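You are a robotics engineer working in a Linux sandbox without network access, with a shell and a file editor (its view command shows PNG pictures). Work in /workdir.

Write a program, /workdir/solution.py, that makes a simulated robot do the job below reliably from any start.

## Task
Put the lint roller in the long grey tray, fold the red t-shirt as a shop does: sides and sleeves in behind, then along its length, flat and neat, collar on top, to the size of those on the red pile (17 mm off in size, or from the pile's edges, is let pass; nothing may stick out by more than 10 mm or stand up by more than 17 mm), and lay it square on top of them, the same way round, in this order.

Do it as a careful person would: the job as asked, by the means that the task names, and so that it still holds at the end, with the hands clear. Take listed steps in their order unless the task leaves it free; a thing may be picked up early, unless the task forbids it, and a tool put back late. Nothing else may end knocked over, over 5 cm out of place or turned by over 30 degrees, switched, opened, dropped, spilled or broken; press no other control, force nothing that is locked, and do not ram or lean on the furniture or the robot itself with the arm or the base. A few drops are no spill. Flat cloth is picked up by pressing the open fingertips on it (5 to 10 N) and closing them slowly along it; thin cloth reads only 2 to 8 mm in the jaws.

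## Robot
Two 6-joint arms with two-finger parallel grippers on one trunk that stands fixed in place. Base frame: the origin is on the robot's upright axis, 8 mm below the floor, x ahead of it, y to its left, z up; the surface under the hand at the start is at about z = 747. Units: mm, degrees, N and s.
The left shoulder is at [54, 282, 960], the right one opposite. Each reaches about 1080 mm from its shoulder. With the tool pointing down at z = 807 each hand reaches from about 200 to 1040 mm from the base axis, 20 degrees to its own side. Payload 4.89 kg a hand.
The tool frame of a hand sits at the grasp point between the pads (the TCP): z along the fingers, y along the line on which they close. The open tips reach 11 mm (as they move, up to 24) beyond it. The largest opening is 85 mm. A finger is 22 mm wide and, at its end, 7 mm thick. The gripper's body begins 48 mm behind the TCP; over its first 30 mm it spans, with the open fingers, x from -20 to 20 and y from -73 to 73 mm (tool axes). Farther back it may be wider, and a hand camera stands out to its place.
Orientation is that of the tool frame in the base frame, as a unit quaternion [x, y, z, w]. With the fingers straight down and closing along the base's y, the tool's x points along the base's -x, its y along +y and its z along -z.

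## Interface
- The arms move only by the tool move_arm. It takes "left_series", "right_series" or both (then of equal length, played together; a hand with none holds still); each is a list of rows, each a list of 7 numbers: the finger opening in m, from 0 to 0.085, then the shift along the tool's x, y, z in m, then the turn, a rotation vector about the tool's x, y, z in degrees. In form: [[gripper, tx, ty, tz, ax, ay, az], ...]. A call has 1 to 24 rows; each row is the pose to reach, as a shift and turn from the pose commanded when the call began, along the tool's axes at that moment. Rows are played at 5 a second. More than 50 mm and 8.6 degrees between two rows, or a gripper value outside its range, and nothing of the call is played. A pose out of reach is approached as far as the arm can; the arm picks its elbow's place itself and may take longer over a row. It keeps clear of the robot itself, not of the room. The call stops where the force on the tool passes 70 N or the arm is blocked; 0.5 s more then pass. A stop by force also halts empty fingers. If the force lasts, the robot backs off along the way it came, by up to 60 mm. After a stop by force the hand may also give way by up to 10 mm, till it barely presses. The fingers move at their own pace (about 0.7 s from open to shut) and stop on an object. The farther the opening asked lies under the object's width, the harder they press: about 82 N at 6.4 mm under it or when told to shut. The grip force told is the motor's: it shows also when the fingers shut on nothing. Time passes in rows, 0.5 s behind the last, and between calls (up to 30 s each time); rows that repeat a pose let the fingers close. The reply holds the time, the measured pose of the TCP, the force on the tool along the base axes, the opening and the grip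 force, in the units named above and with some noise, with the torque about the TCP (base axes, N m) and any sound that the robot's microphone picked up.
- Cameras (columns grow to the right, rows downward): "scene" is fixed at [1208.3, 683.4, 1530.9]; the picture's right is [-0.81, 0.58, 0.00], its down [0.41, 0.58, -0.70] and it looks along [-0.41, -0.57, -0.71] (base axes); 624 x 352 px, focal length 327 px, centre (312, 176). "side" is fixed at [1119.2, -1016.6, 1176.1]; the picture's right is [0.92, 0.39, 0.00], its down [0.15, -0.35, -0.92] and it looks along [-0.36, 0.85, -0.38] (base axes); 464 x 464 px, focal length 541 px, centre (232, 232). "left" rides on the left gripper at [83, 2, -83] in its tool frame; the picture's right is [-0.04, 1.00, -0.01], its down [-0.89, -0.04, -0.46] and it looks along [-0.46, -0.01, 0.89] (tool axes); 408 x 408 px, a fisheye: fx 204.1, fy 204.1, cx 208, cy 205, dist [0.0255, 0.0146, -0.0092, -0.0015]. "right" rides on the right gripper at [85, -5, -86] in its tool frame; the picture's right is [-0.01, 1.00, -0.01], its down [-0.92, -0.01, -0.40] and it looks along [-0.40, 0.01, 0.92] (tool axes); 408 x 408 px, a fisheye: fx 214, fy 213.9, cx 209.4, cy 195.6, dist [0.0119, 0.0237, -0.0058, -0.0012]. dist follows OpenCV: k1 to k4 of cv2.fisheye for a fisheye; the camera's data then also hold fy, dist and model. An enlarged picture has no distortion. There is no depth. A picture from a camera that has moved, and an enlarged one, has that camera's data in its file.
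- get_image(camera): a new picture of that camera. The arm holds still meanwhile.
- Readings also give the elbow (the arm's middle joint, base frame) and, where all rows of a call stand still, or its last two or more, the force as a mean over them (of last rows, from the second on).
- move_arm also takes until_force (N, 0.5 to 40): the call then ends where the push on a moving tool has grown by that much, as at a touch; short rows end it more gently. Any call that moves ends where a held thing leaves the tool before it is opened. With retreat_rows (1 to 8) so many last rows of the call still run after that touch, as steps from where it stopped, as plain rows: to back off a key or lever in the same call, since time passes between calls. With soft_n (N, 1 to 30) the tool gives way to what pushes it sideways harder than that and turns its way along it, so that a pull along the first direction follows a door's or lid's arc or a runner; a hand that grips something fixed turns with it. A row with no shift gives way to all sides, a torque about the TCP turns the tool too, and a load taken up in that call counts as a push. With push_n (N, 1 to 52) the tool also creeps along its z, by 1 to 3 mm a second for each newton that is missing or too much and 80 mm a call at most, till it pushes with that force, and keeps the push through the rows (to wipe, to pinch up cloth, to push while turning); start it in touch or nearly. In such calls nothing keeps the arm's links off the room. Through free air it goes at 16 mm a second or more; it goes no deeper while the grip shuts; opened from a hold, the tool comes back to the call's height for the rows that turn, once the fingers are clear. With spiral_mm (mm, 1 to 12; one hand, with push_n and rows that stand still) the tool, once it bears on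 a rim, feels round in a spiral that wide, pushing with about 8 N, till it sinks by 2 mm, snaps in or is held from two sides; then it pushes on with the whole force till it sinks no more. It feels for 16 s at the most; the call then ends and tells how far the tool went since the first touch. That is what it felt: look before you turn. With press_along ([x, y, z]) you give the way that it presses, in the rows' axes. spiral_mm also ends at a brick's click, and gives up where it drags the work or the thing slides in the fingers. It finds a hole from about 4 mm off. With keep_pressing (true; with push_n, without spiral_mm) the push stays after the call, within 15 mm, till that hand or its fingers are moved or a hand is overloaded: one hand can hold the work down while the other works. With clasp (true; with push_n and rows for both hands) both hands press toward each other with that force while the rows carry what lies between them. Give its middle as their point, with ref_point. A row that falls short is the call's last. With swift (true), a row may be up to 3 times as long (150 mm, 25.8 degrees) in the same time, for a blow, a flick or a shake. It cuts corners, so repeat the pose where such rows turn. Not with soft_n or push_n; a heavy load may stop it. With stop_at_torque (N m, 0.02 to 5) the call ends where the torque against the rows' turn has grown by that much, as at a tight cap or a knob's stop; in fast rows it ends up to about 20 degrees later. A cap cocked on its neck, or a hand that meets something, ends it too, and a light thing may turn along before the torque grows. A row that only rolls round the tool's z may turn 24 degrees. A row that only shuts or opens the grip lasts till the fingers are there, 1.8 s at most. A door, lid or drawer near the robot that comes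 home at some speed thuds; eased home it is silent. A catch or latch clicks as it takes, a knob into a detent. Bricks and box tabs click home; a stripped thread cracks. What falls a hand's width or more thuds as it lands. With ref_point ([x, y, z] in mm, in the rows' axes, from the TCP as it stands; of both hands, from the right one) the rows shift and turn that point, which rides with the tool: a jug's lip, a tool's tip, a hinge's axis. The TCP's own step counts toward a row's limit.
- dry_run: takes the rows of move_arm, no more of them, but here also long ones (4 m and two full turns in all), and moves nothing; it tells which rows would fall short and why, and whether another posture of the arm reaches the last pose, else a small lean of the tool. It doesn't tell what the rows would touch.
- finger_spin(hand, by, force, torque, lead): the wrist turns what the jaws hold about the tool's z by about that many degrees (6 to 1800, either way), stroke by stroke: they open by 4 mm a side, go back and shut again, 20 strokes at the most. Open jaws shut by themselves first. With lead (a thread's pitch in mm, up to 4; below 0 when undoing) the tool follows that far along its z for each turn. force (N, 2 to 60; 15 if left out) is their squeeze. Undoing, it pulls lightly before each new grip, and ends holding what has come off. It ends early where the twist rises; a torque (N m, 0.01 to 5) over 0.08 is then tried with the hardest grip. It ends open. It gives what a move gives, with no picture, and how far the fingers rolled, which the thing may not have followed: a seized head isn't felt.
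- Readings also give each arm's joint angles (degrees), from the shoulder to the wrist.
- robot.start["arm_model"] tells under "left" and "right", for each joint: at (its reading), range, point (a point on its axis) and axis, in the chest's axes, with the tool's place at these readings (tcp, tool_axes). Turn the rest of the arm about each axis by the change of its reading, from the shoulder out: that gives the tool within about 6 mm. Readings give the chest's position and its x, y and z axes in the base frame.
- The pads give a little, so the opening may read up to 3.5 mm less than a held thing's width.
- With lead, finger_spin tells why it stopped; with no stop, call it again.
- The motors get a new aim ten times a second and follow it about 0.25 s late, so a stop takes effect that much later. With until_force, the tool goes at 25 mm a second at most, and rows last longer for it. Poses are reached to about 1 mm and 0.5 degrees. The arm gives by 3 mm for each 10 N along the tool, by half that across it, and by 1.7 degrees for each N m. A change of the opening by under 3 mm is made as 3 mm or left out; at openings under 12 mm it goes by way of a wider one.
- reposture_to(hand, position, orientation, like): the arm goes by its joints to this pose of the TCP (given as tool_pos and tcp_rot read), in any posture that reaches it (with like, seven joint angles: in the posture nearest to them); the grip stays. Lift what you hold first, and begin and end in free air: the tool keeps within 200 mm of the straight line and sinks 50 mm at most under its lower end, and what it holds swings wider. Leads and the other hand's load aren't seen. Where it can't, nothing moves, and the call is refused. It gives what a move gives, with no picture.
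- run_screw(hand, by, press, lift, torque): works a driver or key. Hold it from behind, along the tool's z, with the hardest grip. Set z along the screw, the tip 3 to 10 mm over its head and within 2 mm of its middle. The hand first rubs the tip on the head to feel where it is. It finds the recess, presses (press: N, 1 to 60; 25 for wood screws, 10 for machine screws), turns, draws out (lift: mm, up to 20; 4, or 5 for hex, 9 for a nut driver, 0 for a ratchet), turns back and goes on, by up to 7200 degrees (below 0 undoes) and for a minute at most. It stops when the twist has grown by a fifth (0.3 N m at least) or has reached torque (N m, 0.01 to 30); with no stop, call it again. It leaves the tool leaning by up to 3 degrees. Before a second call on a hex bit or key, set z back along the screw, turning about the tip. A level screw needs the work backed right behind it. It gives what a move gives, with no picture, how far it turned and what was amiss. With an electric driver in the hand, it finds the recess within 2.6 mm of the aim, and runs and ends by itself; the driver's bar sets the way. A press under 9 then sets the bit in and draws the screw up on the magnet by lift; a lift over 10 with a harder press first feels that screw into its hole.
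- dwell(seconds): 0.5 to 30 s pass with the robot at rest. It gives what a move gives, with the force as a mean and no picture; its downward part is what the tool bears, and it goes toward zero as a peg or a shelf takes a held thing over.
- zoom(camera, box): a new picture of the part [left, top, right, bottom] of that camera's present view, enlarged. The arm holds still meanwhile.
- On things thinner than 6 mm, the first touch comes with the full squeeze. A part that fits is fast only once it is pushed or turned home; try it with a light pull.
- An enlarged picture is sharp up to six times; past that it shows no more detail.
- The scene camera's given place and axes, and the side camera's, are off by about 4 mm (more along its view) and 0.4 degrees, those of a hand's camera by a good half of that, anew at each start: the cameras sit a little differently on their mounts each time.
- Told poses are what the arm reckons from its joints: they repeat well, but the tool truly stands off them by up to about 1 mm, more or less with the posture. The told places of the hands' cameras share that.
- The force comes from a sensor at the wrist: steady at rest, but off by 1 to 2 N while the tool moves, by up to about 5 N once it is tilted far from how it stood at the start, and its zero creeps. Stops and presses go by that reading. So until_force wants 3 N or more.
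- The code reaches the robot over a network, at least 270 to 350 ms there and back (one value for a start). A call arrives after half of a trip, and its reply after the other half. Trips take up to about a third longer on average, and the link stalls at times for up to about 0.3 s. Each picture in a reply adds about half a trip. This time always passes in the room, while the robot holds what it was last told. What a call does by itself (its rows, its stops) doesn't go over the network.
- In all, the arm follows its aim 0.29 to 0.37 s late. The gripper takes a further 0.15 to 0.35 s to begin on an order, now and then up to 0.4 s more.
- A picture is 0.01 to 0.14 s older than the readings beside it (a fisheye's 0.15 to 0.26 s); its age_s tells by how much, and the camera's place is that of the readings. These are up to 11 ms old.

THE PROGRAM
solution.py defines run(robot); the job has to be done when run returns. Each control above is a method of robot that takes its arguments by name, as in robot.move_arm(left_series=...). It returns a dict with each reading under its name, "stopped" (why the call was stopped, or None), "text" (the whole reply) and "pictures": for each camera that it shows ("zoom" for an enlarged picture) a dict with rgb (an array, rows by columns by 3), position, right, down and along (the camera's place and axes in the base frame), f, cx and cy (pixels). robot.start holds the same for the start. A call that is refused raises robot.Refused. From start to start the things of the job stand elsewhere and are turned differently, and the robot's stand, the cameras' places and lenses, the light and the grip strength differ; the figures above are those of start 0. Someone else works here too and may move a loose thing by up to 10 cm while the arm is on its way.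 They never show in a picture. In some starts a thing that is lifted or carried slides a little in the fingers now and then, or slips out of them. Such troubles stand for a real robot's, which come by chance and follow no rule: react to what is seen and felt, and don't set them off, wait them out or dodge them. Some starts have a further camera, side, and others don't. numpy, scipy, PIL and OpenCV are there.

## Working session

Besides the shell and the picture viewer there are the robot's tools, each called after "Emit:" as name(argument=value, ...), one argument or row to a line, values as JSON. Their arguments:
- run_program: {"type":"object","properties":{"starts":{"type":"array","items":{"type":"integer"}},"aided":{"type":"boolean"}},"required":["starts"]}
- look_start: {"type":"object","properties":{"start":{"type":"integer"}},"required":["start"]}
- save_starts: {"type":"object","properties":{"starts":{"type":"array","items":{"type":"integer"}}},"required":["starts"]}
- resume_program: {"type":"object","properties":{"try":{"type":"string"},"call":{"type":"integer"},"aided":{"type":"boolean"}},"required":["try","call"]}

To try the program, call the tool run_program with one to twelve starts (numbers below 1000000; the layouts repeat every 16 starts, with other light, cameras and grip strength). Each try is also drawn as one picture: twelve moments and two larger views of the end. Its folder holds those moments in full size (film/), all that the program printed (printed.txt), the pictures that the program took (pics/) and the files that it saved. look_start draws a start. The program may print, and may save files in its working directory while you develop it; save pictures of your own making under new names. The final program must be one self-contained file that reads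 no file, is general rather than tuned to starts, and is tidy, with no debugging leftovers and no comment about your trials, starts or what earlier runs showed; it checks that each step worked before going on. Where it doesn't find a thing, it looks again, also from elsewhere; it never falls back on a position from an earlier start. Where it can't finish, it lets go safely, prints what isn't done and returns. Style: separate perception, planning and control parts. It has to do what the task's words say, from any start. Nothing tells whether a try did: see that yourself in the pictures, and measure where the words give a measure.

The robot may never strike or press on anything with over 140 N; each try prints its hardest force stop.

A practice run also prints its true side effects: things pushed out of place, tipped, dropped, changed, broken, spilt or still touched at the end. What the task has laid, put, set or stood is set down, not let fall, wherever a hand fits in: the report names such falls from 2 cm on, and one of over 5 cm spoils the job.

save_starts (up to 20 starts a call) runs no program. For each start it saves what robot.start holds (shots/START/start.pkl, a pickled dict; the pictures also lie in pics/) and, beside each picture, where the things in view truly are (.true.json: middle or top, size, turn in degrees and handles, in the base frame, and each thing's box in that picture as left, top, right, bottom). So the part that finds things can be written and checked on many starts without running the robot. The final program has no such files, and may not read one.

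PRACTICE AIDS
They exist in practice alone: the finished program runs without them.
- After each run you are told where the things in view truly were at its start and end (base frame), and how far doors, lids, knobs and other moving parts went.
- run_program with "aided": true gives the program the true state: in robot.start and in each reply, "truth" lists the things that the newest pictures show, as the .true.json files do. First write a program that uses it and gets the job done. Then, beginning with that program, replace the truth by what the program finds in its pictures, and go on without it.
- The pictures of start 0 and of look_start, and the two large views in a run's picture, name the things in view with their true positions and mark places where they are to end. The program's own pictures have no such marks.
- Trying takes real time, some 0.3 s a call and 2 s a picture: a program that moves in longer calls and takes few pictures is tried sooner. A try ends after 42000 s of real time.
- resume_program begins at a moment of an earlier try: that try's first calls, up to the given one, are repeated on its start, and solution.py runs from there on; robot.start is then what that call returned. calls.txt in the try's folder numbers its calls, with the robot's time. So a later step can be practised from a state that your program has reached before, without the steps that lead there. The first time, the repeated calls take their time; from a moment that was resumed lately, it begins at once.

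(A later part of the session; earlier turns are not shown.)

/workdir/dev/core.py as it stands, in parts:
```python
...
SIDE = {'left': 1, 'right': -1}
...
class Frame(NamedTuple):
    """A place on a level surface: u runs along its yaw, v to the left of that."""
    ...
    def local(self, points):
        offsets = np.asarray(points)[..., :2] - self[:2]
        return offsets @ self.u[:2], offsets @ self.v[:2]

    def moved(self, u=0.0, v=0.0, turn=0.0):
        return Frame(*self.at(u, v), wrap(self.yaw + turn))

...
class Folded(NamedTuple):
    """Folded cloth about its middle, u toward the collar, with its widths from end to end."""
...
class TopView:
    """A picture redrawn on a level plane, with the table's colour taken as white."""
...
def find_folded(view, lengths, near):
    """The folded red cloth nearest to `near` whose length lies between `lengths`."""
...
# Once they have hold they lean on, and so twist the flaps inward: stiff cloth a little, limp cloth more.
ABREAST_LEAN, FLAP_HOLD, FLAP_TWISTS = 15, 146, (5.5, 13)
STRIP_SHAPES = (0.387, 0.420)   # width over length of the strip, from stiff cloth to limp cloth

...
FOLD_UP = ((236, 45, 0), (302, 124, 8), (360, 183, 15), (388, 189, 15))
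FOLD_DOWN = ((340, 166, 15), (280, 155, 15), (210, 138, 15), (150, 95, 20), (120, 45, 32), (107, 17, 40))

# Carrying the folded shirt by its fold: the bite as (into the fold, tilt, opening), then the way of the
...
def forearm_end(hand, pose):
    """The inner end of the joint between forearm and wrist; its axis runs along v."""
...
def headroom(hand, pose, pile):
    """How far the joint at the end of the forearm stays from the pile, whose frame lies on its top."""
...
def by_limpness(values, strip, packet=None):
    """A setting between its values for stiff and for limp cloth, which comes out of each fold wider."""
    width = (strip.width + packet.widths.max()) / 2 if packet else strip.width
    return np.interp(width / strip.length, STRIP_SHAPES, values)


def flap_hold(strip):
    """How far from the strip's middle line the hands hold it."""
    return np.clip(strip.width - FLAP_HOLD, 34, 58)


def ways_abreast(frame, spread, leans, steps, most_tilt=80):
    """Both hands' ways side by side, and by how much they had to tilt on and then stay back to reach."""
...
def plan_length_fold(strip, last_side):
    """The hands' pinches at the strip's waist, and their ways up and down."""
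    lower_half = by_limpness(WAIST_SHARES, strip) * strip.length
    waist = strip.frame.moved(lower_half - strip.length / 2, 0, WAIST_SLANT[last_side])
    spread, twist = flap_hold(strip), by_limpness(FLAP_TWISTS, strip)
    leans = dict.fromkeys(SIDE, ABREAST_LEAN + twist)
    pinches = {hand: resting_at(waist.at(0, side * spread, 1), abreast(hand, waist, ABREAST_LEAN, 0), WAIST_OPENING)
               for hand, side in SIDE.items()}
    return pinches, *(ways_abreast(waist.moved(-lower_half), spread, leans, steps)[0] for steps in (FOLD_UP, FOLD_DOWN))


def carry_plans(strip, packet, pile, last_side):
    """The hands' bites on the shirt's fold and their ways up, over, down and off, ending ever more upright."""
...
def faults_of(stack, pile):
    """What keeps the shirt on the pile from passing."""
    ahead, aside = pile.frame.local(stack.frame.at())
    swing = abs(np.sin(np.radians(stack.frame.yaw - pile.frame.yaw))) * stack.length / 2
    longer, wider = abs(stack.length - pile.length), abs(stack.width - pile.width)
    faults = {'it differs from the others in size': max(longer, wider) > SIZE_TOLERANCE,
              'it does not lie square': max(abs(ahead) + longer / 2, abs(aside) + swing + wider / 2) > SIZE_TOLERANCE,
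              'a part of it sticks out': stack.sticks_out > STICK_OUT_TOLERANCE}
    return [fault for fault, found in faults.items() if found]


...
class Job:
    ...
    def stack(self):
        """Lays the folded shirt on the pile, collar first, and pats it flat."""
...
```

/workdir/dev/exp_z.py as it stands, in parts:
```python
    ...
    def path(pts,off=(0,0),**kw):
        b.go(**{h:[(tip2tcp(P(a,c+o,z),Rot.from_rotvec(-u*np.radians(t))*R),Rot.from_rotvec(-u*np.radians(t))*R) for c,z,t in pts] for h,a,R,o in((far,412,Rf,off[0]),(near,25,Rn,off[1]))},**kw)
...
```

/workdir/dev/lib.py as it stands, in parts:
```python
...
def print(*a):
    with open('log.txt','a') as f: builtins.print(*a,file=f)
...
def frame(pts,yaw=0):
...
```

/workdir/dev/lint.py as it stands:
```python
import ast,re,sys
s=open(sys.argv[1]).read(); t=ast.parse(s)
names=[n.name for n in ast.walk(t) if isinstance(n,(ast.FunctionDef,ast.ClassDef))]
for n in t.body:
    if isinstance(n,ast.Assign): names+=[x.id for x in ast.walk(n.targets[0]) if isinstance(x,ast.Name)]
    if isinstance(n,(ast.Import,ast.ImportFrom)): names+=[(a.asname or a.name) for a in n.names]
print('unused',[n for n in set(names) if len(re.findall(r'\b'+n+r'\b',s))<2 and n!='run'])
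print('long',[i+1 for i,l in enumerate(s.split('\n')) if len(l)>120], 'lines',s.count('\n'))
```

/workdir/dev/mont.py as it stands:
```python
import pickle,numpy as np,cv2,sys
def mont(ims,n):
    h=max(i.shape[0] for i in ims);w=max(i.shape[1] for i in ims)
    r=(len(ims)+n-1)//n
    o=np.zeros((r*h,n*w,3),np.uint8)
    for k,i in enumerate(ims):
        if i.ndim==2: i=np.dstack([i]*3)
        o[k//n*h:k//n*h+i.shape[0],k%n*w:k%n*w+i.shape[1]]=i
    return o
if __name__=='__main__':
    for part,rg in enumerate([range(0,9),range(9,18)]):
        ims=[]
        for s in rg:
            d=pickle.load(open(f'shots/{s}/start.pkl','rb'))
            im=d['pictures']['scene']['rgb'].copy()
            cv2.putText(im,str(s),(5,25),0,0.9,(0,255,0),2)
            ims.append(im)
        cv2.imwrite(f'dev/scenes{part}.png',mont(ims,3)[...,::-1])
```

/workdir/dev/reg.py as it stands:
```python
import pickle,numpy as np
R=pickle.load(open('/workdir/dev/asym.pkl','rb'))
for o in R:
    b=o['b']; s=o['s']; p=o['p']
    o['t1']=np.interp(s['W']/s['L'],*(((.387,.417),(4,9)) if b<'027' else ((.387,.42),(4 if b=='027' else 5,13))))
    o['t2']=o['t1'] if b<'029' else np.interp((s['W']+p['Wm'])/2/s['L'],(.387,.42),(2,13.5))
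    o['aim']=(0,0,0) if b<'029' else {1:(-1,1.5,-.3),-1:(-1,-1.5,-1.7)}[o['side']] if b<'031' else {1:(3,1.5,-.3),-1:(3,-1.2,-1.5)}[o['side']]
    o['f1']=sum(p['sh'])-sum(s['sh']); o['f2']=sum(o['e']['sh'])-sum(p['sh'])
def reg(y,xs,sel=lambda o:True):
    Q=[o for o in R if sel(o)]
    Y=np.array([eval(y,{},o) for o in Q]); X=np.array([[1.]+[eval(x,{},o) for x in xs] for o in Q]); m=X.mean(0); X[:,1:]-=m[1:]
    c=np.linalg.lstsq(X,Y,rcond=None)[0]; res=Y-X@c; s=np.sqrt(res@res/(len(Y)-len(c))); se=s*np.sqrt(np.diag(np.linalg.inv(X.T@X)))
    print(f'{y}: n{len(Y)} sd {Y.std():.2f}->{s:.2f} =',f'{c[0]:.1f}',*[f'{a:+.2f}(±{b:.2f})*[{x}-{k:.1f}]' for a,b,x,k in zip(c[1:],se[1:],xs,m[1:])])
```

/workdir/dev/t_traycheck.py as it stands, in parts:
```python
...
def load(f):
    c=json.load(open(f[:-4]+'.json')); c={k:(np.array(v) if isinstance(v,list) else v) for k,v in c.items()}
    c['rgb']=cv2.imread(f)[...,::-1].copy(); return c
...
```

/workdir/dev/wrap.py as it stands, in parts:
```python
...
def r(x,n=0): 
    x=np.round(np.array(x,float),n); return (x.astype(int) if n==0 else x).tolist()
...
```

```bash
cd /workdir && cat dev/wrap.py; echo ------; cat dev/exp_023.py; echo -----; ls runs/027_start*/flap* | head -3; diff <(cat runs/027_start294/solution.py) dev/exp_023.py | head -60
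```

```text
"""development harness: logs calls, truth and pictures"""
import os,time,pickle,traceback,numpy as np,cv2
import core
from core import *
T0=time.time()
def log(*a):
    with open('log.txt','a') as f: print(*a,file=f)
def start_no(): return int(os.getcwd().split('start')[-1].split('_')[0])
def r(x,n=0): 
    x=np.round(np.array(x,float),n); return (x.astype(int) if n==0 else x).tolist()
class Proxy:
    def __init__(s,robot):
        s.robot=robot; s.start=robot.start; s.Refused=robot.Refused; s.truth={}; s.n=0; s.lastpic=None; s.note(robot.start)
    def note(s,rep):
        for t in sorted(rep.get('truth') or [],key=lambda t:t.get('centre',[0,0,0])[2]): s.truth[t['name']]=t
    def __getattr__(s,name):
        f=getattr(s.robot,name)
        def call(**kw):
            rep=f(**kw); s.note(rep); s.n+=1
            for k,c in (rep.get('pictures') or {}).items():
                s.lastpic=c; pickle.dump((c,dict(s.truth)),open(f'c{s.n:03d}_{kw.get("camera")}_{k}.pkl','wb'))
            if name=='dry_run' and 'short' in rep['text']: log(' dry',rep['text'][:260].replace('\n',' '))
            if name=='move_arm':
                with open('moves.txt','a') as o:
                    print(s.n,f"[{rep['t']:.0f}] rt{time.time()-T0:.0f}",*[f"{h[0]}:{r(rep[h+'_tool_pos'],1)} g{rep[h+'_finger_gap']} F{rep[h+'_ft_force']}" for h in SIDE if h+'_series' in kw],rep['stopped'] or '',[l[:300] for l in rep['text'].split('\n') if 'short' in l] or '',*[(k,rep[k]) for k in rep if 'short' in k or 'sound' in k or 'heard' in k],file=o)
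            return rep
        return call
def rect(c,frame,hl,hw,step=1.):
    u,v=np.meshgrid(np.arange(hl,-hl,-step),np.arange(hw,-hw,-step),indexing='ij')
    return cv2.remap(c['rgb'],project(c,frame.at(u,v)).astype(np.float32)-.5,None,cv2.INTER_CUBIC)[...,::-1]
class Dev(Job):
    def __init__(s,robot):
        s.p=Proxy(robot); Job.__init__(s,s.p); s.k=0
        pinch=s.arms.pinch
        def p2(*a,**k):
            g=pinch(*a,**k); log(' pinch',g); return g
        s.arms.pinch=p2
        bite=s.arms.bite
        def b2(*a,**k):
            g=bite(*a,**k); log(' bite',list(g.values()),[s.arms.push(h) for h in g]); return g
        s.arms.bite=b2
    def locate(s,name):
        t=Job.locate(s,name); s.k+=1
        tn={'tray':'long grey tray','shirt':'red t-shirt','pile':'folded red t-shirt','lint roller':'lint roller'}.get(name)
        tr=s.p.truth.get(tn)
        log(f"[{s.arms.reading['t']:.0f}] #{s.p.n} rt{time.time()-T0:.0f}",name,r(t.frame,1),*([r(t.length),r(t.width)] if name!='shirt' else []),*(['true',tr['centre'],tr.get('yaw')] if tr else []))
        if name in('strip','folded shirt','stack'):
            log('   widths',r(t.widths[::3]),'out',r(t.sticks_out)); s.rep(name,t.frame)
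        if name not in('pile',): cv2.imwrite(f"t{s.k:02d}_{name.split()[0]}.png",rect(s.p.lastpic,Frame(t.frame.x,t.frame.y,s.table+s.things[name][1]),s.things[name][2]-20,min(s.things[name][2]-20,150 if name=='strip' else 999)))
        return t
    def rep(s,tag,frame):
        t=s.p.truth.get('red t-shirt')
        if not t: return
        f=lambda q:r([*frame.local(q),q[2]-frame.z])
        log('  ',tag,'own',[f(q) for q in t['own_corners']],'neck',f(t['neck']),'mid',f(t['centre']),'top',r(t['top_z']-frame.z),'corn',[f(q)[:2] for q in t['corners']])
    def stereo(s,tag,P,hand='right'):
        cs=[]
        for v in (-40,40):
            s.arms.travel({hand:viewpoint(hand,P.moved(-10,v),300),OTHER[hand]:parked(OTHER[hand],s.table)},P.z+100)
            s.eyes.close_view(hand,P._replace(z=P.z+20),130); cs.append(s.p.lastpic)
        pickle.dump((cs,P),open(f'stereo_{tag}.pkl','wb'))
    def final(s,tag):
        t=s.p.truth['folded red t-shirt']; s.rep(tag,Frame(*t['centre'][:2],t['foot_top_z'][1],t['yaw']+90))
    def peek(s,tag,frame):
        s.p.get_image(camera='scene'); s.rep(tag,frame)
    def snap(s,name,p,rad=170,cams=('side','scene'),n=1):
        for cam in [c for c in cams if c in s.p.start['pictures']][:n]:
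            c=s.p.start['pictures'][cam]; h,w=c['rgb'].shape[:2]
            u=project(c,p); k=rad*c['f']/np.linalg.norm(np.array(p)-c['position']); kv=k*h/w
            if w>h: k*=1.3;kv*=1.3
            k=min(k,w/2);kv=min(kv,h/2); u=np.clip(u,[k,kv],[w-k,h-kv])
            q=s.p.zoom(camera=cam,box=[int(u[0]-k),int(u[1]-kv),int(u[0]+k),int(u[1]+kv)])
            cv2.imwrite(f'v_{name}_{cam}.png',q['pictures']['zoom']['rgb'][...,::-1])
def guarded(f):
    def run(robot):
        try: f(robot)
        except Exception: log(traceback.format_exc()); print('EXC')
    return run
------
import sys; sys.path.insert(0,'/workdir/dev')
from wrap import *
@guarded
def run(robot):
    j=Dev(robot)
    j.stow_roller(); j.fold_sides(); log('VAR',j.last_side,r(flap_hold(j.strip))); j.fold_length()
    try: j.stack()
    except Trouble as t: log('note',t)
    j.final('END'); j.stand_clear()
-----
runs/027_start290/flap.pkl
runs/027_start298/flap.pkl
runs/027_start305/flap.pkl
3d2
< import core
6,18c5,6
<     core.FLAP_TWISTS=(4,13); core.STRIP_SHAPES=(0.387,0.42)
<     j=Dev(robot); cc=j.carry_cloth; n=[0]; sp=core.side_fold_plans; last=[]
<     def plans(*a):
<         for q in sp(*a): last[:]=q; yield q
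<     core.side_fold_plans=plans
<     def carry(ways,speed):
<         cc(ways,speed); n[0]+=1
<         if n[0]==2:
<             st=last[0]; far,near=last[1]
<             cs=[j.eyes.picture(h) for h in (near,far)]
<             pickle.dump((cs,st,j.last_side),open('flap.pkl','wb')); j.rep('OUT',st)
<     j.carry_cloth=carry
<     j.stow_roller(); j.fold_sides(); j.rep('LAID',last[0]); log('VAR',j.last_side,r(flap_hold(j.strip))); j.fold_length()
---
>     j=Dev(robot)
>     j.stow_roller(); j.fold_sides(); log('VAR',j.last_side,r(flap_hold(j.strip))); j.fold_length()
```

```bash
cd /workdir && cat dev/t_flap.py; python dev/t_flap.py 2>&1 | tail -20; grep -h -E "OUT" runs/027_*/log.txt | cut -c1-150
```

```text
import sys,glob,pickle; sys.path.insert(0,'/workdir/dev')
from wrap import *
from mont import mont
ims=[]
for f in sorted(glob.glob(f'runs/{sys.argv[1]}_*/flap.pkl')):
    cs,st,side=pickle.load(open(f,'rb'))
    im=np.hstack([rect(c,st.moved(200),250,150,1.6) for c in cs]).copy(); cv2.putText(im,f[14:17],(2,14),0,.5,(255,0,0),1); ims.append(im)
cv2.imwrite('dev/a.png',mont(ims,4))
Traceback (most recent call last):
  File "/workdir/dev/t_flap.py", line 5, in <module>
    for f in sorted(glob.glob(f'runs/{sys.argv[1]}_*/flap.pkl')):
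                                      ~~~~~~~~^^^
IndexError: list index out of range
   OUT own [[5, -74, 141], [6, -23, 0], [345, 66, 3], [350, -78, 27]] neck [438, -101, 112] mid [237, -83, 85] top 193 corn [[345, 66], [6, -23], [7, 
   OUT own [[10, 34, -1], [-1, 98, 126], [344, 91, 32], [334, -45, -1]] neck [436, 104, 107] mid [234, 90, 85] top 194 corn [[2, 118], [11, 22], [362,
   OUT own [[-2, -97, 129], [-2, -27, 0], [338, 65, 3], [341, -81, 27]] neck [433, -103, 108] mid [230, -83, 85] top 195 corn [[338, 65], [-2, -27], [
   OUT own [[13, 43, -1], [2, 90, 136], [341, 89, 30], [327, -27, -2]] neck [434, 112, 102] mid [234, 87, 84] top 196 corn [[443, 128], [7, 124], [9, 
   OUT own [[11, 30, -1], [3, 95, 130], [346, 89, 30], [343, -50, -1]] neck [436, 100, 107] mid [238, 90, 85] top 195 corn [[6, 117], [10, 18], [343, 
   OUT own [[-2, -97, 128], [12, -21, 0], [350, 62, 2], [341, -85, 28]] neck [438, -106, 110] mid [235, -86, 84] top 195 corn [[350, 62], [12, -18], [
   OUT own [[-5, -96, 128], [10, -32, -1], [352, 48, 3], [336, -86, 26]] neck [433, -110, 122] mid [234, -91, 86] top 195 corn [[10, -26], [0, -115], 
   OUT own [[1, 35, 0], [2, 90, 117], [349, 89, 24], [326, -8, -1]] neck [430, 111, 103] mid [232, 91, 84] top 196 corn [[4, 114], [2, 28], [354, -16]
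   OUT own [[6, 40, -1], [0, 96, 113], [344, 91, 22], [349, -39, 0]] neck [436, 105, 114] mid [234, 94, 85] top 193 corn [[450, 112], [1, 116], [6, 40
   OUT own [[2, -97, 126], [13, -23, 1], [353, 59, 2], [348, -85, 29]] neck [439, -97, 108] mid [239, -87, 83] top 194 corn [[353, 59], [13, -12], [7,
   OUT own [[10, 43, 0], [3, 98, 127], [346, 98, 28], [342, -20, -1]] neck [435, 111, 106] mid [238, 98, 87] top 195 corn [[9, 117], [12, 38], [362, -
```

View /workdir/dev/a.png

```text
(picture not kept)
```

```bash
cd /workdir && python dev/t_flap.py 027 && cp dev/a.png dev/flaps_027.png; cat dev/t_edge.py; python dev/e.py 027 | cut -c1-110
```

```text
import sys,glob,pickle,re,ast; sys.path.insert(0,'/workdir/dev')
from wrap import *
def pic(d,n): return pickle.load(open(glob.glob(f'{d}/c{int(n):03d}_*.pkl')[0],'rb'))
def width(c,F,u,half):
    U,V=np.meshgrid(np.arange(u-15,u+15.),np.arange(-half-30,half+30,.25),indexing='ij')
    im=cv2.remap(c['rgb'].astype(np.float32),project(c,F.at(U,V)).astype(np.float32)-.5,None,cv2.INTER_LINEAR).mean(0); o=[]
    for gam in (1,2.2):
        w=0
        for s in (1,-1):
            g=im[::s,1][:240]**gam; a,b=np.median(g[20:60]),np.median(g[180:])
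            w+=half+30-.25*np.argmax(g<(a+b)/2)
        o.append(round(w,1))
    return o,r(im[30]),r(im[200])
for d in sorted(glob.glob('runs/01[79]_*')):
    t=open(d+'/log.txt').read().replace(', ',',')
    p=re.search(r'#(\d+) rt\d+ pile (\[.*?\]) (\d+) (\d+)',t)
    if not p: continue
    c,_=pic(d,p[1]); F=Frame(*ast.literal_eval(p[2])); F=F._replace(z=F.z+52)
    s=re.findall(r'#(\d+) rt\d+ shirt (\[.*?\])',t)[1]; c2,_=pic(d,s[0]); G=Frame(*ast.literal_eval(s[1])); G=G._replace(z=G.z+3)
    V=TopView(c2,G,300,300); mw=(V.red&V.within(G.moved(-20),15,200)); mw=np.ptp(G.local(V.xy[mw])[1])
    print(d[-3:],'pile',p[4],*width(c,F,-20,90),'shirt',round(mw),*width(c2,G,-20,166))
290 |437[187,174,168]o16 1 [34,7] |237[170,177,180]o6 |233[166,181,186]o6 t29 hem[81,18][83,-15] nk[108,6] [[9
294 !ft hand cannot reach [ 944. -102.  786.]
298 |434[184,180,171]o2 -1 [35,12] |228[169,178,183]o3 |227[170,185,194]o6 t29 hem[89,5][89,1] nk[107,-9] [[98
305 |439[170,173,168]o3 1 [34,5] |225[168,172,176]o2 |228[172,187,193]o4 t31 hem[102,27][91,-18] nk[100,8] [[8
313 |434[185,173,166]o11 -1 [34,7] |229[169,173,175]o3 |226[173,180,190]o5 t28 hem[95,17][97,-37] nk[106,4] [[
335 |435[187,180,170]o4 -1 [34,11] |227[172,174,171]o1 |229[170,182,186]o4 t28 hem[89,17][88,-10] nk[99,-7] [[
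339 |439[175,174,167]o2 1 [34,6] |229[171,171,173]o3 |235[170,178,182]o3 t27 hem[97,15][92,1] nk[102,9] [[92,9
348 |435[177,170,166]o4 1 [34,5] |230[166,168,178]o7 |234[167,180,184]o4 t32 hem[89,18][85,0] nk[102,17] [[-11
351 |444[178,180,168]o3 -1 [34,7] |235[175,173,172]o4 |233[174,183,187]o4 t30 hem[88,8][65,-9] nk[103,22] [[88
362 |441[181,184,177]o1 -1 [35,10] |230[177,183,187]o3 |234[178,191,198]o4 t28 hem[88,26][89,2] nk[104,-8] [[7
363 |436[171,167,167]o3 1 [34,4] |230[162,171,179]o6 |226[158,182,191]o7 t32 hem[75,13][76,-4] nk[93,-1] [[-11
364 |436[183,187,184]o1 -1 [39,13] |232[184,185,191]o5 |230[184,197,204]o6 t30 hem[88,25][105,-22] nk[108,-9] 
```

View /workdir/dev/flaps_027.png

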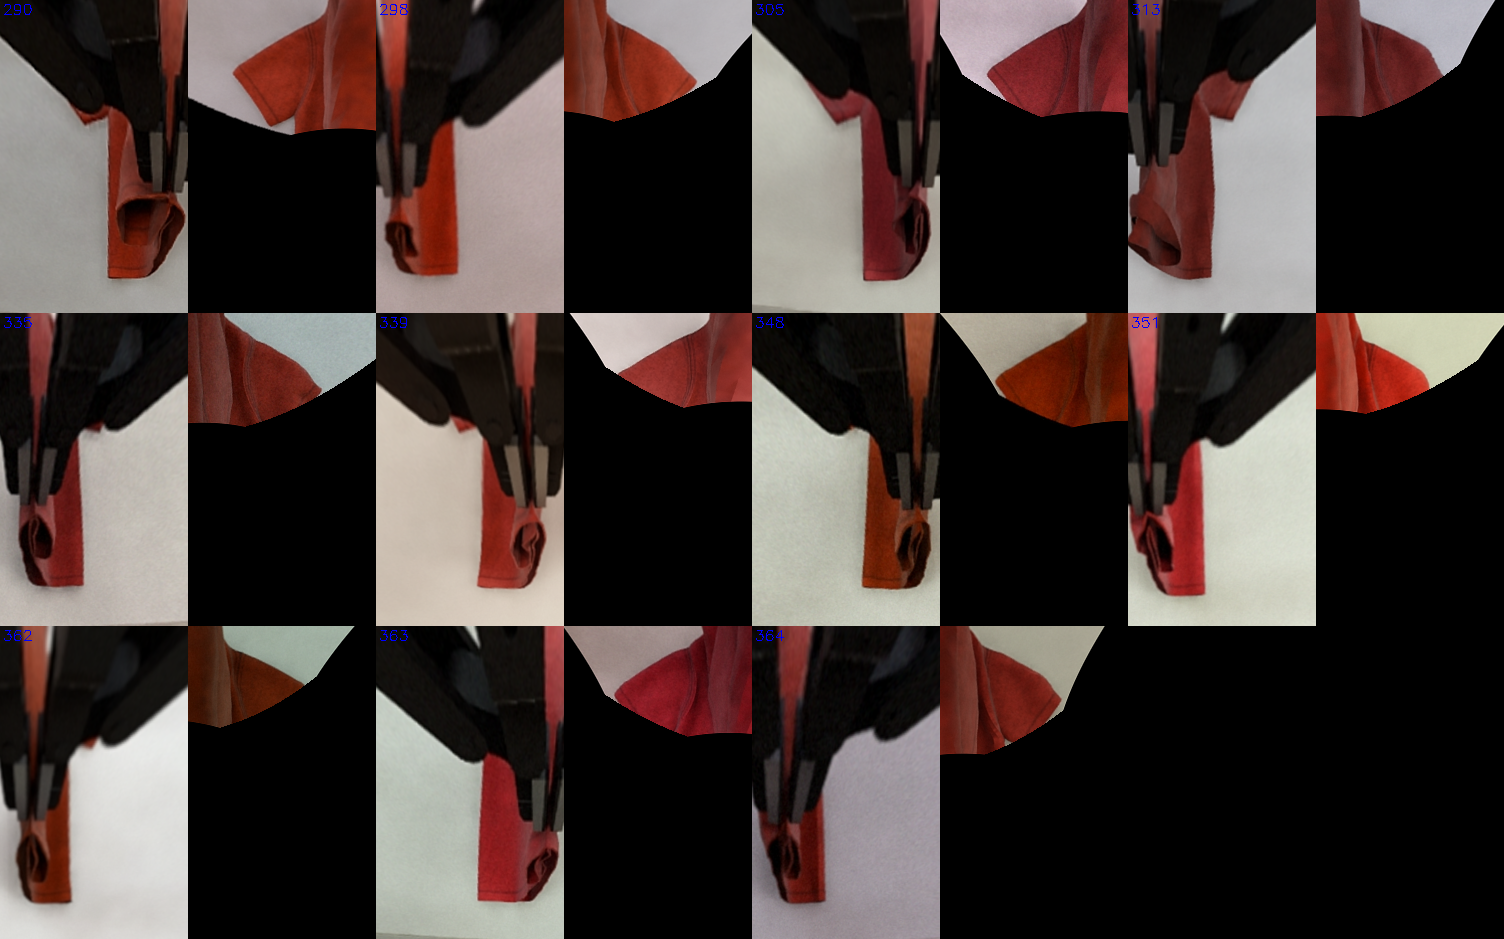

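```bash
cd /workdir && cat > dev/t_flap2.py <<'E'
import sys,glob,pickle,re,ast; sys.path.insert(0,'/workdir/dev')
from wrap import *
def edge(camera,strip,side,u):
    view=TopView(camera,strip.moved(u),30,90)
    across=side*view.frame.local(view.xy)[1]
    return np.median(np.where(view.red,across,-90).max(1))
R=[]
for f in sorted(glob.glob('runs/027_*/flap.pkl')):
    cs,st,side=pickle.load(open(f,'rb'))
    w=ast.literal_eval(re.search(r'widths (\[.*?\])',open(f.replace('flap.pkl','log.txt')).read())[1])
    e=[edge(cs[0],st,side,u) for u in (50,110,170)]
    R.append([*e,np.mean(w[2:5]),np.median(w),np.mean(w[-3:])]); print(f[14:17],side,r(R[-1]))
R=np.array(R)
for j,n in ((3,'low'),(4,'mid'),(5,'collar')):
    for i in range(3):
        c=np.polyfit(R[:,i],R[:,j],1); print(n,i,c.round(2),R[:,j].std().round(1),'->',(R[:,j]-np.polyval(c,R[:,i])).std().round(1))
E
python dev/t_flap2.py; python - <<'E'
import re,glob,numpy as np,ast
R=[]
for f in sorted(glob.glob('/workdir/dev/u_0*.txt')):
    for l in open(f):
        m=re.match(r'(\d+) (\d+) strip L(\d+)(\[.*?\]).*pk L(\d+)(\[.*?\]).*end L(\d+)(\[.*?\])',l)
        if m:
            s,k,e=[ast.literal_eval(m[i]) for i in (4,6,8)]; R.append((round((s[1]+s[2])/2/int(m[3]),3),int(m[2]),int(m[2])%16,s,max(k[2:]),max(e)))
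for x in sorted(R)[-14:]: print(x)
E
```

```text
290 1 [-23, -24, -24, 175, 174, 170]
298 -1 [-21, -22, -25, 184, 180, 171]
305 1 [-29, -28, -28, 170, 170, 169]
313 -1 [-19, -15, -16, 177, 174, 167]
335 -1 [-19, -20, -24, 184, 180, 171]
339 1 [-17, -20, -21, 175, 174, 168]
348 1 [-29, -32, -35, 175, 170, 166]
351 -1 [-30, -31, -32, 178, 177, 171]
362 -1 [-41, -42, -42, 181, 181, 178]
363 1 [-13, -15, -18, 173, 169, 168]
364 -1 [-36, -37, -39, 186, 185, 183]
low 0 [-1.7000e-01  1.7355e+02] 4.8 -> 4.6
low 1 [-1.7000e-01  1.7349e+02] 4.8 -> 4.6
low 2 [ -0.23 171.66] 4.8 -> 4.4
mid 0 [ -0.29 168.63] 5.0 -> 4.4
mid 1 [ -0.28 168.72] 5.0 -> 4.4
mid 2 [ -0.31 167.24] 5.0 -> 4.3
collar 0 [ -0.39 161.27] 4.8 -> 3.6
collar 1 [ -0.38 161.27] 4.8 -> 3.6
collar 2 [ -0.4  160.03] 4.8 -> 3.5
(0.405, 386, 2, [184, 180, 174, 169], 177, 194)
(0.405, 400, 0, [180, 177, 173, 167], 176, 186)
(0.408, 427, 11, [180, 179, 174, 168], 175, 186)
(0.411, 408, 8, [181, 182, 177, 167], 178, 191)
(0.411, 412, 12, [184, 183, 176, 172], 177, 183)
(0.411, 431, 15, [184, 183, 176, 167], 178, 187)
(0.414, 428, 12, [181, 180, 172, 165], 190, 195)
(0.414, 449, 1, [185, 186, 179, 172], 183, 184)
(0.415, 419, 3, [183, 181, 179, 174], 180, 195)
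(0.415, 440, 8, [185, 183, 178, 174], 191, 205)
(0.416, 443, 11, [190, 183, 180, 173], 195, 209)
(0.417, 403, 3, [182, 181, 176, 169], 170, 188)
(0.421, 396, 12, [189, 187, 178, 171], 193, 200)
(0.423, 413, 13, [184, 183, 179, 171], 186, 199)
```

```bash
cd /workdir && python - <<'E'
s=open('dev/core.py').read()
a="    longer, wider = abs(stack.length - pile.length), abs(stack.width - pile.width)\n"
assert s.count(a)==1
s=s.replace(a,"    longer, wider = abs(stack.length - pile.length), abs(stack.widths.max() - pile.widths.max())\n")
open('dev/core.py','w').write(s)
E
cat > dev/t_faults.py <<'E'
import sys,glob,json; sys.path.insert(0,'/workdir/dev')
from wrap import *
def load(f):
    c=json.load(open(f[:-4]+'.json')); c={k:(np.array(v) if isinstance(v,list) else v) for k,v in c.items()}
    c['rgb']=cv2.imread(f)[...,::-1].copy(); return c
ends={int(l.split()[0]):[float(x) for x in l.split()[1:]] for l in open('dev/ends.txt') if l.strip()}
PM=[]
for b in sys.argv[1:]:
    o=[]
    for d in sorted(glob.glob(f'runs/{b}_*')):
        N=int(d.split('start')[-1]); x,y,z,yaw=ends[N][:4]; P=Frame(x,y,z+10.5,yaw+90); T=z-52.5
        fs=sorted(glob.glob(d+'/pics/*.png')); fs=[f for i,f in enumerate(fs) if not(i+1<len(fs) and 'zoom' in fs[i+1])]
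        cs=[load(f) for f in fs[-2:]]
        p=find_folded(TopView(cs[0],P._replace(z=T+52,yaw=0),160,160),(170,310),P)
        e=find_folded(TopView(cs[1],P._replace(z=T+76,yaw=0),160,160),(170,330),P)
        PM.append(p.widths.max()); o.append(f'{N}:{e.widths.max()-p.widths.max():+.0f}/{e.length-p.length:+.0f}')
        if f:=faults_of(e,p): print('  ',N,f)
    print(b,*o)
print('pile max width',np.mean(PM).round(1),np.std(PM).round(1))
E
python dev/t_faults.py 028 030 031 032 033; python dev/lint.py dev/core.py
```

```text
   390 ['it does not lie square']
   396 ['it differs from the others in size']
028 385:+14/+9 386:+14/+4 387:-5/+13 389:-4/+11 390:+8/+10 391:-10/+7 392:+11/+13 393:+4/+11 394:+8/+14 396:+20/+5 398:+9/+13 399:+4/+9
   413 ['it differs from the others in size']
030 400:+7/+12 402:-2/+12 403:+8/+2 404:+8/+17 406:-2/+13 408:+9/+6 409:+1/+6 410:+8/+13 411:+7/+3 412:+3/+10 413:+19/+11 415:+13/+8
   416 ['a part of it sticks out']
   422 ['it differs from the others in size', 'it does not lie square']
   423 ['a part of it sticks out']
   428 ['it differs from the others in size']
031 416:+4/+8 417:+2/+12 419:+14/+9 421:+3/+12 422:+23/+14 423:+15/+4 424:-1/+8 425:+1/+2 427:+8/+9 428:+17/+7 430:-0/+2 431:+6/+10
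032 432:+6/+13 433:-4/+12 434:+4/+11 435:-1/+6 436:+11/+9 437:-3/+12 438:-5/+10 439:-3/+8 442:+1/+14 444:+11/+9 445:+4/+12 446:-0/+14
   440 ['it differs from the others in size']
   443 ['it differs from the others in size']
033 440:+23/+1 441:+8/+8 443:+28/+4 447:+9/+6 448:+6/+13 449:+1/+11 450:+2/+11 451:+5/+13 452:+2/+12 453:+9/+7 454:-8/+3 455:+2/+15
pile max width 181.9 1.5
unused []
long [] lines 1152
```

```bash
cd /workdir && python - <<'E'
import sys; sys.path.insert(0,'dev')
from reg import *
print(sorted({o['b'] for o in R}),len(R))
for o in R: o['q']=1000*o['s']['W']/o['s']['L']
reg('f1',['q','t1']); reg('f2',['q','t2','f1']); reg('f1+f2',['q','t1+t2'])
for o in sorted(R,key=lambda o:o['b']):
    if o['q']>408: print(o['b'],o.get('N',o.get('n','')),o['side'],round(o['q']),round(o['t1']),round(o['t2']),round(o['f1']),round(o['f2']),end=' | ')
E
echo; for b in 016; do grep -h VAR runs/${b}_*/log.txt | cut -c1-140; done
```

```text
['023', '025', '026', '027', '028', '029', '030', '031'] 90
f1: n90 sd 6.23->6.00 = 10.1 +0.36(±0.11)*[q-400.0] -1.41(±0.53)*[t1-7.5]
f2: n90 sd 4.61->4.39 = 11.7 +0.15(±0.07)*[q-400.0] -0.52(±0.29)*[t2-7.2] -0.22(±0.08)*[f1-10.1]
f1+f2: n90 sd 6.54->6.41 = 21.8 +0.29(±0.12)*[q-400.0] -0.45(±0.27)*[t1+t2-14.7]
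023 314 -1 409 8 8 20 10 | 025 335 -1 427 9 9 16 20 | 025 364 -1 415 9 9 14 16 | 026 354 1 409 8 8 20 5 | 026 362 -1 425 9 9 22 17 | 027 298 -1 417 12 12 12 12 | 027 335 -1 414 11 11 3 14 | 027 362 -1 410 10 10 10 10 | 027 364 -1 425 13 13 9 13 | 028 386 1 410 11 11 7 17 | 028 396 -1 426 13 13 22 6 | 029 362 -1 417 12 12 9 21 | 029 364 -1 415 12 13 15 10 | 029 392 -1 420 13 14 6 8 | 030 400 1 408 10 10 9 11 | 030 403 1 419 13 11 1 17 | 030 408 -1 410 11 10 7 15 | 030 412 -1 417 12 12 6 6 | 030 413 1 427 13 14 16 13 | 031 419 1 417 12 13 6 14 | 031 424 -1 409 10 8 -1 13 | 031 427 1 408 10 9 8 12 | 031 428 -1 423 13 14 23 5 | 031 431 -1 411 11 11 11 9 | 
VAR (34, 0, 'F')
VAR (34, 12, 'F')
VAR (34, 0, 'S')
VAR (44, 15, 'F')
VAR (44, 15, 'S')
VAR (34, 0, 'S')
VAR (44, 15, 'S')
VAR (34, 0, 'F')
VAR (34, 12, 'S')
VAR (44, 15, 'F')
VAR (34, 12, 'S')
VAR (34, 12, 'F')
```

```bash
cd /workdir && cp dev/core.py dev/core_034.py && python - <<'E'
import sys; sys.path.insert(0,'dev')
import core
from core import *
T=745
for tw in (13,18):
    core.FLAP_TWISTS=(tw,tw); hs=[]; zs=[]
    for sx in (720,760,800):
      for yaw in (-11,0,11):
        for px,py in ((560,-440),(660,-310),(610,-330),(660,-476),(585,-360)):
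            pile=Folded(Frame(px,py,T+63,0),220,np.full(20,180.),0,True)
            strip=Folded(Frame(sx,max(py+305,0),T+2,yaw),436,np.full(20,182.),0,True)
            packet=Folded(strip.frame.moved(-35)._replace(z=T),228,np.full(20,182.),0,True)
            _,up,down=plan_length_fold(strip,1)
            b,u2,ov,dn,off=next(carry_plans(strip,packet,pile,1))
            hs.append([min(headroom('right',p,pile) for p in w['right']) for w in (down,u2)])
            zs.append([min(forearm_end(h,p).z-52-T for h in SIDE for p in w[h]) for w in (down,u2,dn)])
    print(tw,'to pile',np.min(hs,0).round(),np.median(hs,0).round(),'over table',np.min(zs,0).round())
E
sed -i 's/    def locate(s,name):/    def locate(s,name,viewer=None):/; s/t=Job.locate(s,name); s.k+=1/t=Job.locate(s,name,viewer); s.k+=1/' dev/wrap.py; grep -n "viewer" dev/wrap.py
```

```text
13 to pile [10. 34.] [23. 47.] over table [ 73.  74. 107.]
18 to pile [-1. 23.] [14. 37.] over table [ 62.  72. 104.]
42:    def locate(s,name,viewer=None):
43:        t=Job.locate(s,name,viewer); s.k+=1
```

```bash
cd /workdir && python - <<'E'
s=open('dev/core.py').read()
def rep(a,b):
    global s
    assert s.count(a)==1,a
    s=s.replace(a,b)
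rep("= 15, 146, (5.5, 13)\n","= 15, 146, (5, 19)\nLANDING_TWIST = 13              # with more, the wrist comes too near the pile as the hands reach the table\n")
rep("FOLD_DOWN = ((340, 166, 15), (280, 155, 15), (210, 138, 15), (150, 95, 20), (120, 45, 32), (107, 17, 40))\n",
    "FOLD_DOWN = ((340, 166, 15), (280, 155, 15), (210, 138, 15), (150, 95, 20))\nFOLD_LANDING = ((120, 45, 32), (107, 17, 40))\n")
rep('''    """The hands' pinches at the strip's waist, and their ways up and down."""
''','''    """The hands' pinches at the strip's waist, and their ways up and down."""
    def ways(steps, twisted):
        return ways_abreast(waist.moved(-lower_half), spread, dict.fromkeys(SIDE, ABREAST_LEAN + twisted), steps)[0]

''')
rep('''    spread, twist = flap_hold(strip), by_limpness(FLAP_TWISTS, strip)
    leans = dict.fromkeys(SIDE, ABREAST_LEAN + twist)
''','''    spread, twist = flap_hold(strip), by_limpness(FLAP_TWISTS, strip)
''')
rep('''    return pinches, *(ways_abreast(waist.moved(-lower_half), spread, leans, steps)[0] for steps in (FOLD_UP, FOLD_DOWN))
''','''    down, landing = ways(FOLD_DOWN, twist), ways(FOLD_LANDING, min(twist, LANDING_TWIST))
    return pinches, ways(FOLD_UP, twist), {hand: down[hand] + landing[hand] for hand in SIDE}
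''')
open('dev/core.py','w').write(s)
E
python dev/lint.py dev/core.py; cp dev/core.py dev/core_035.py; cp dev/exp_023.py solution.py
```

```text
unused []
long [] lines 1157
```

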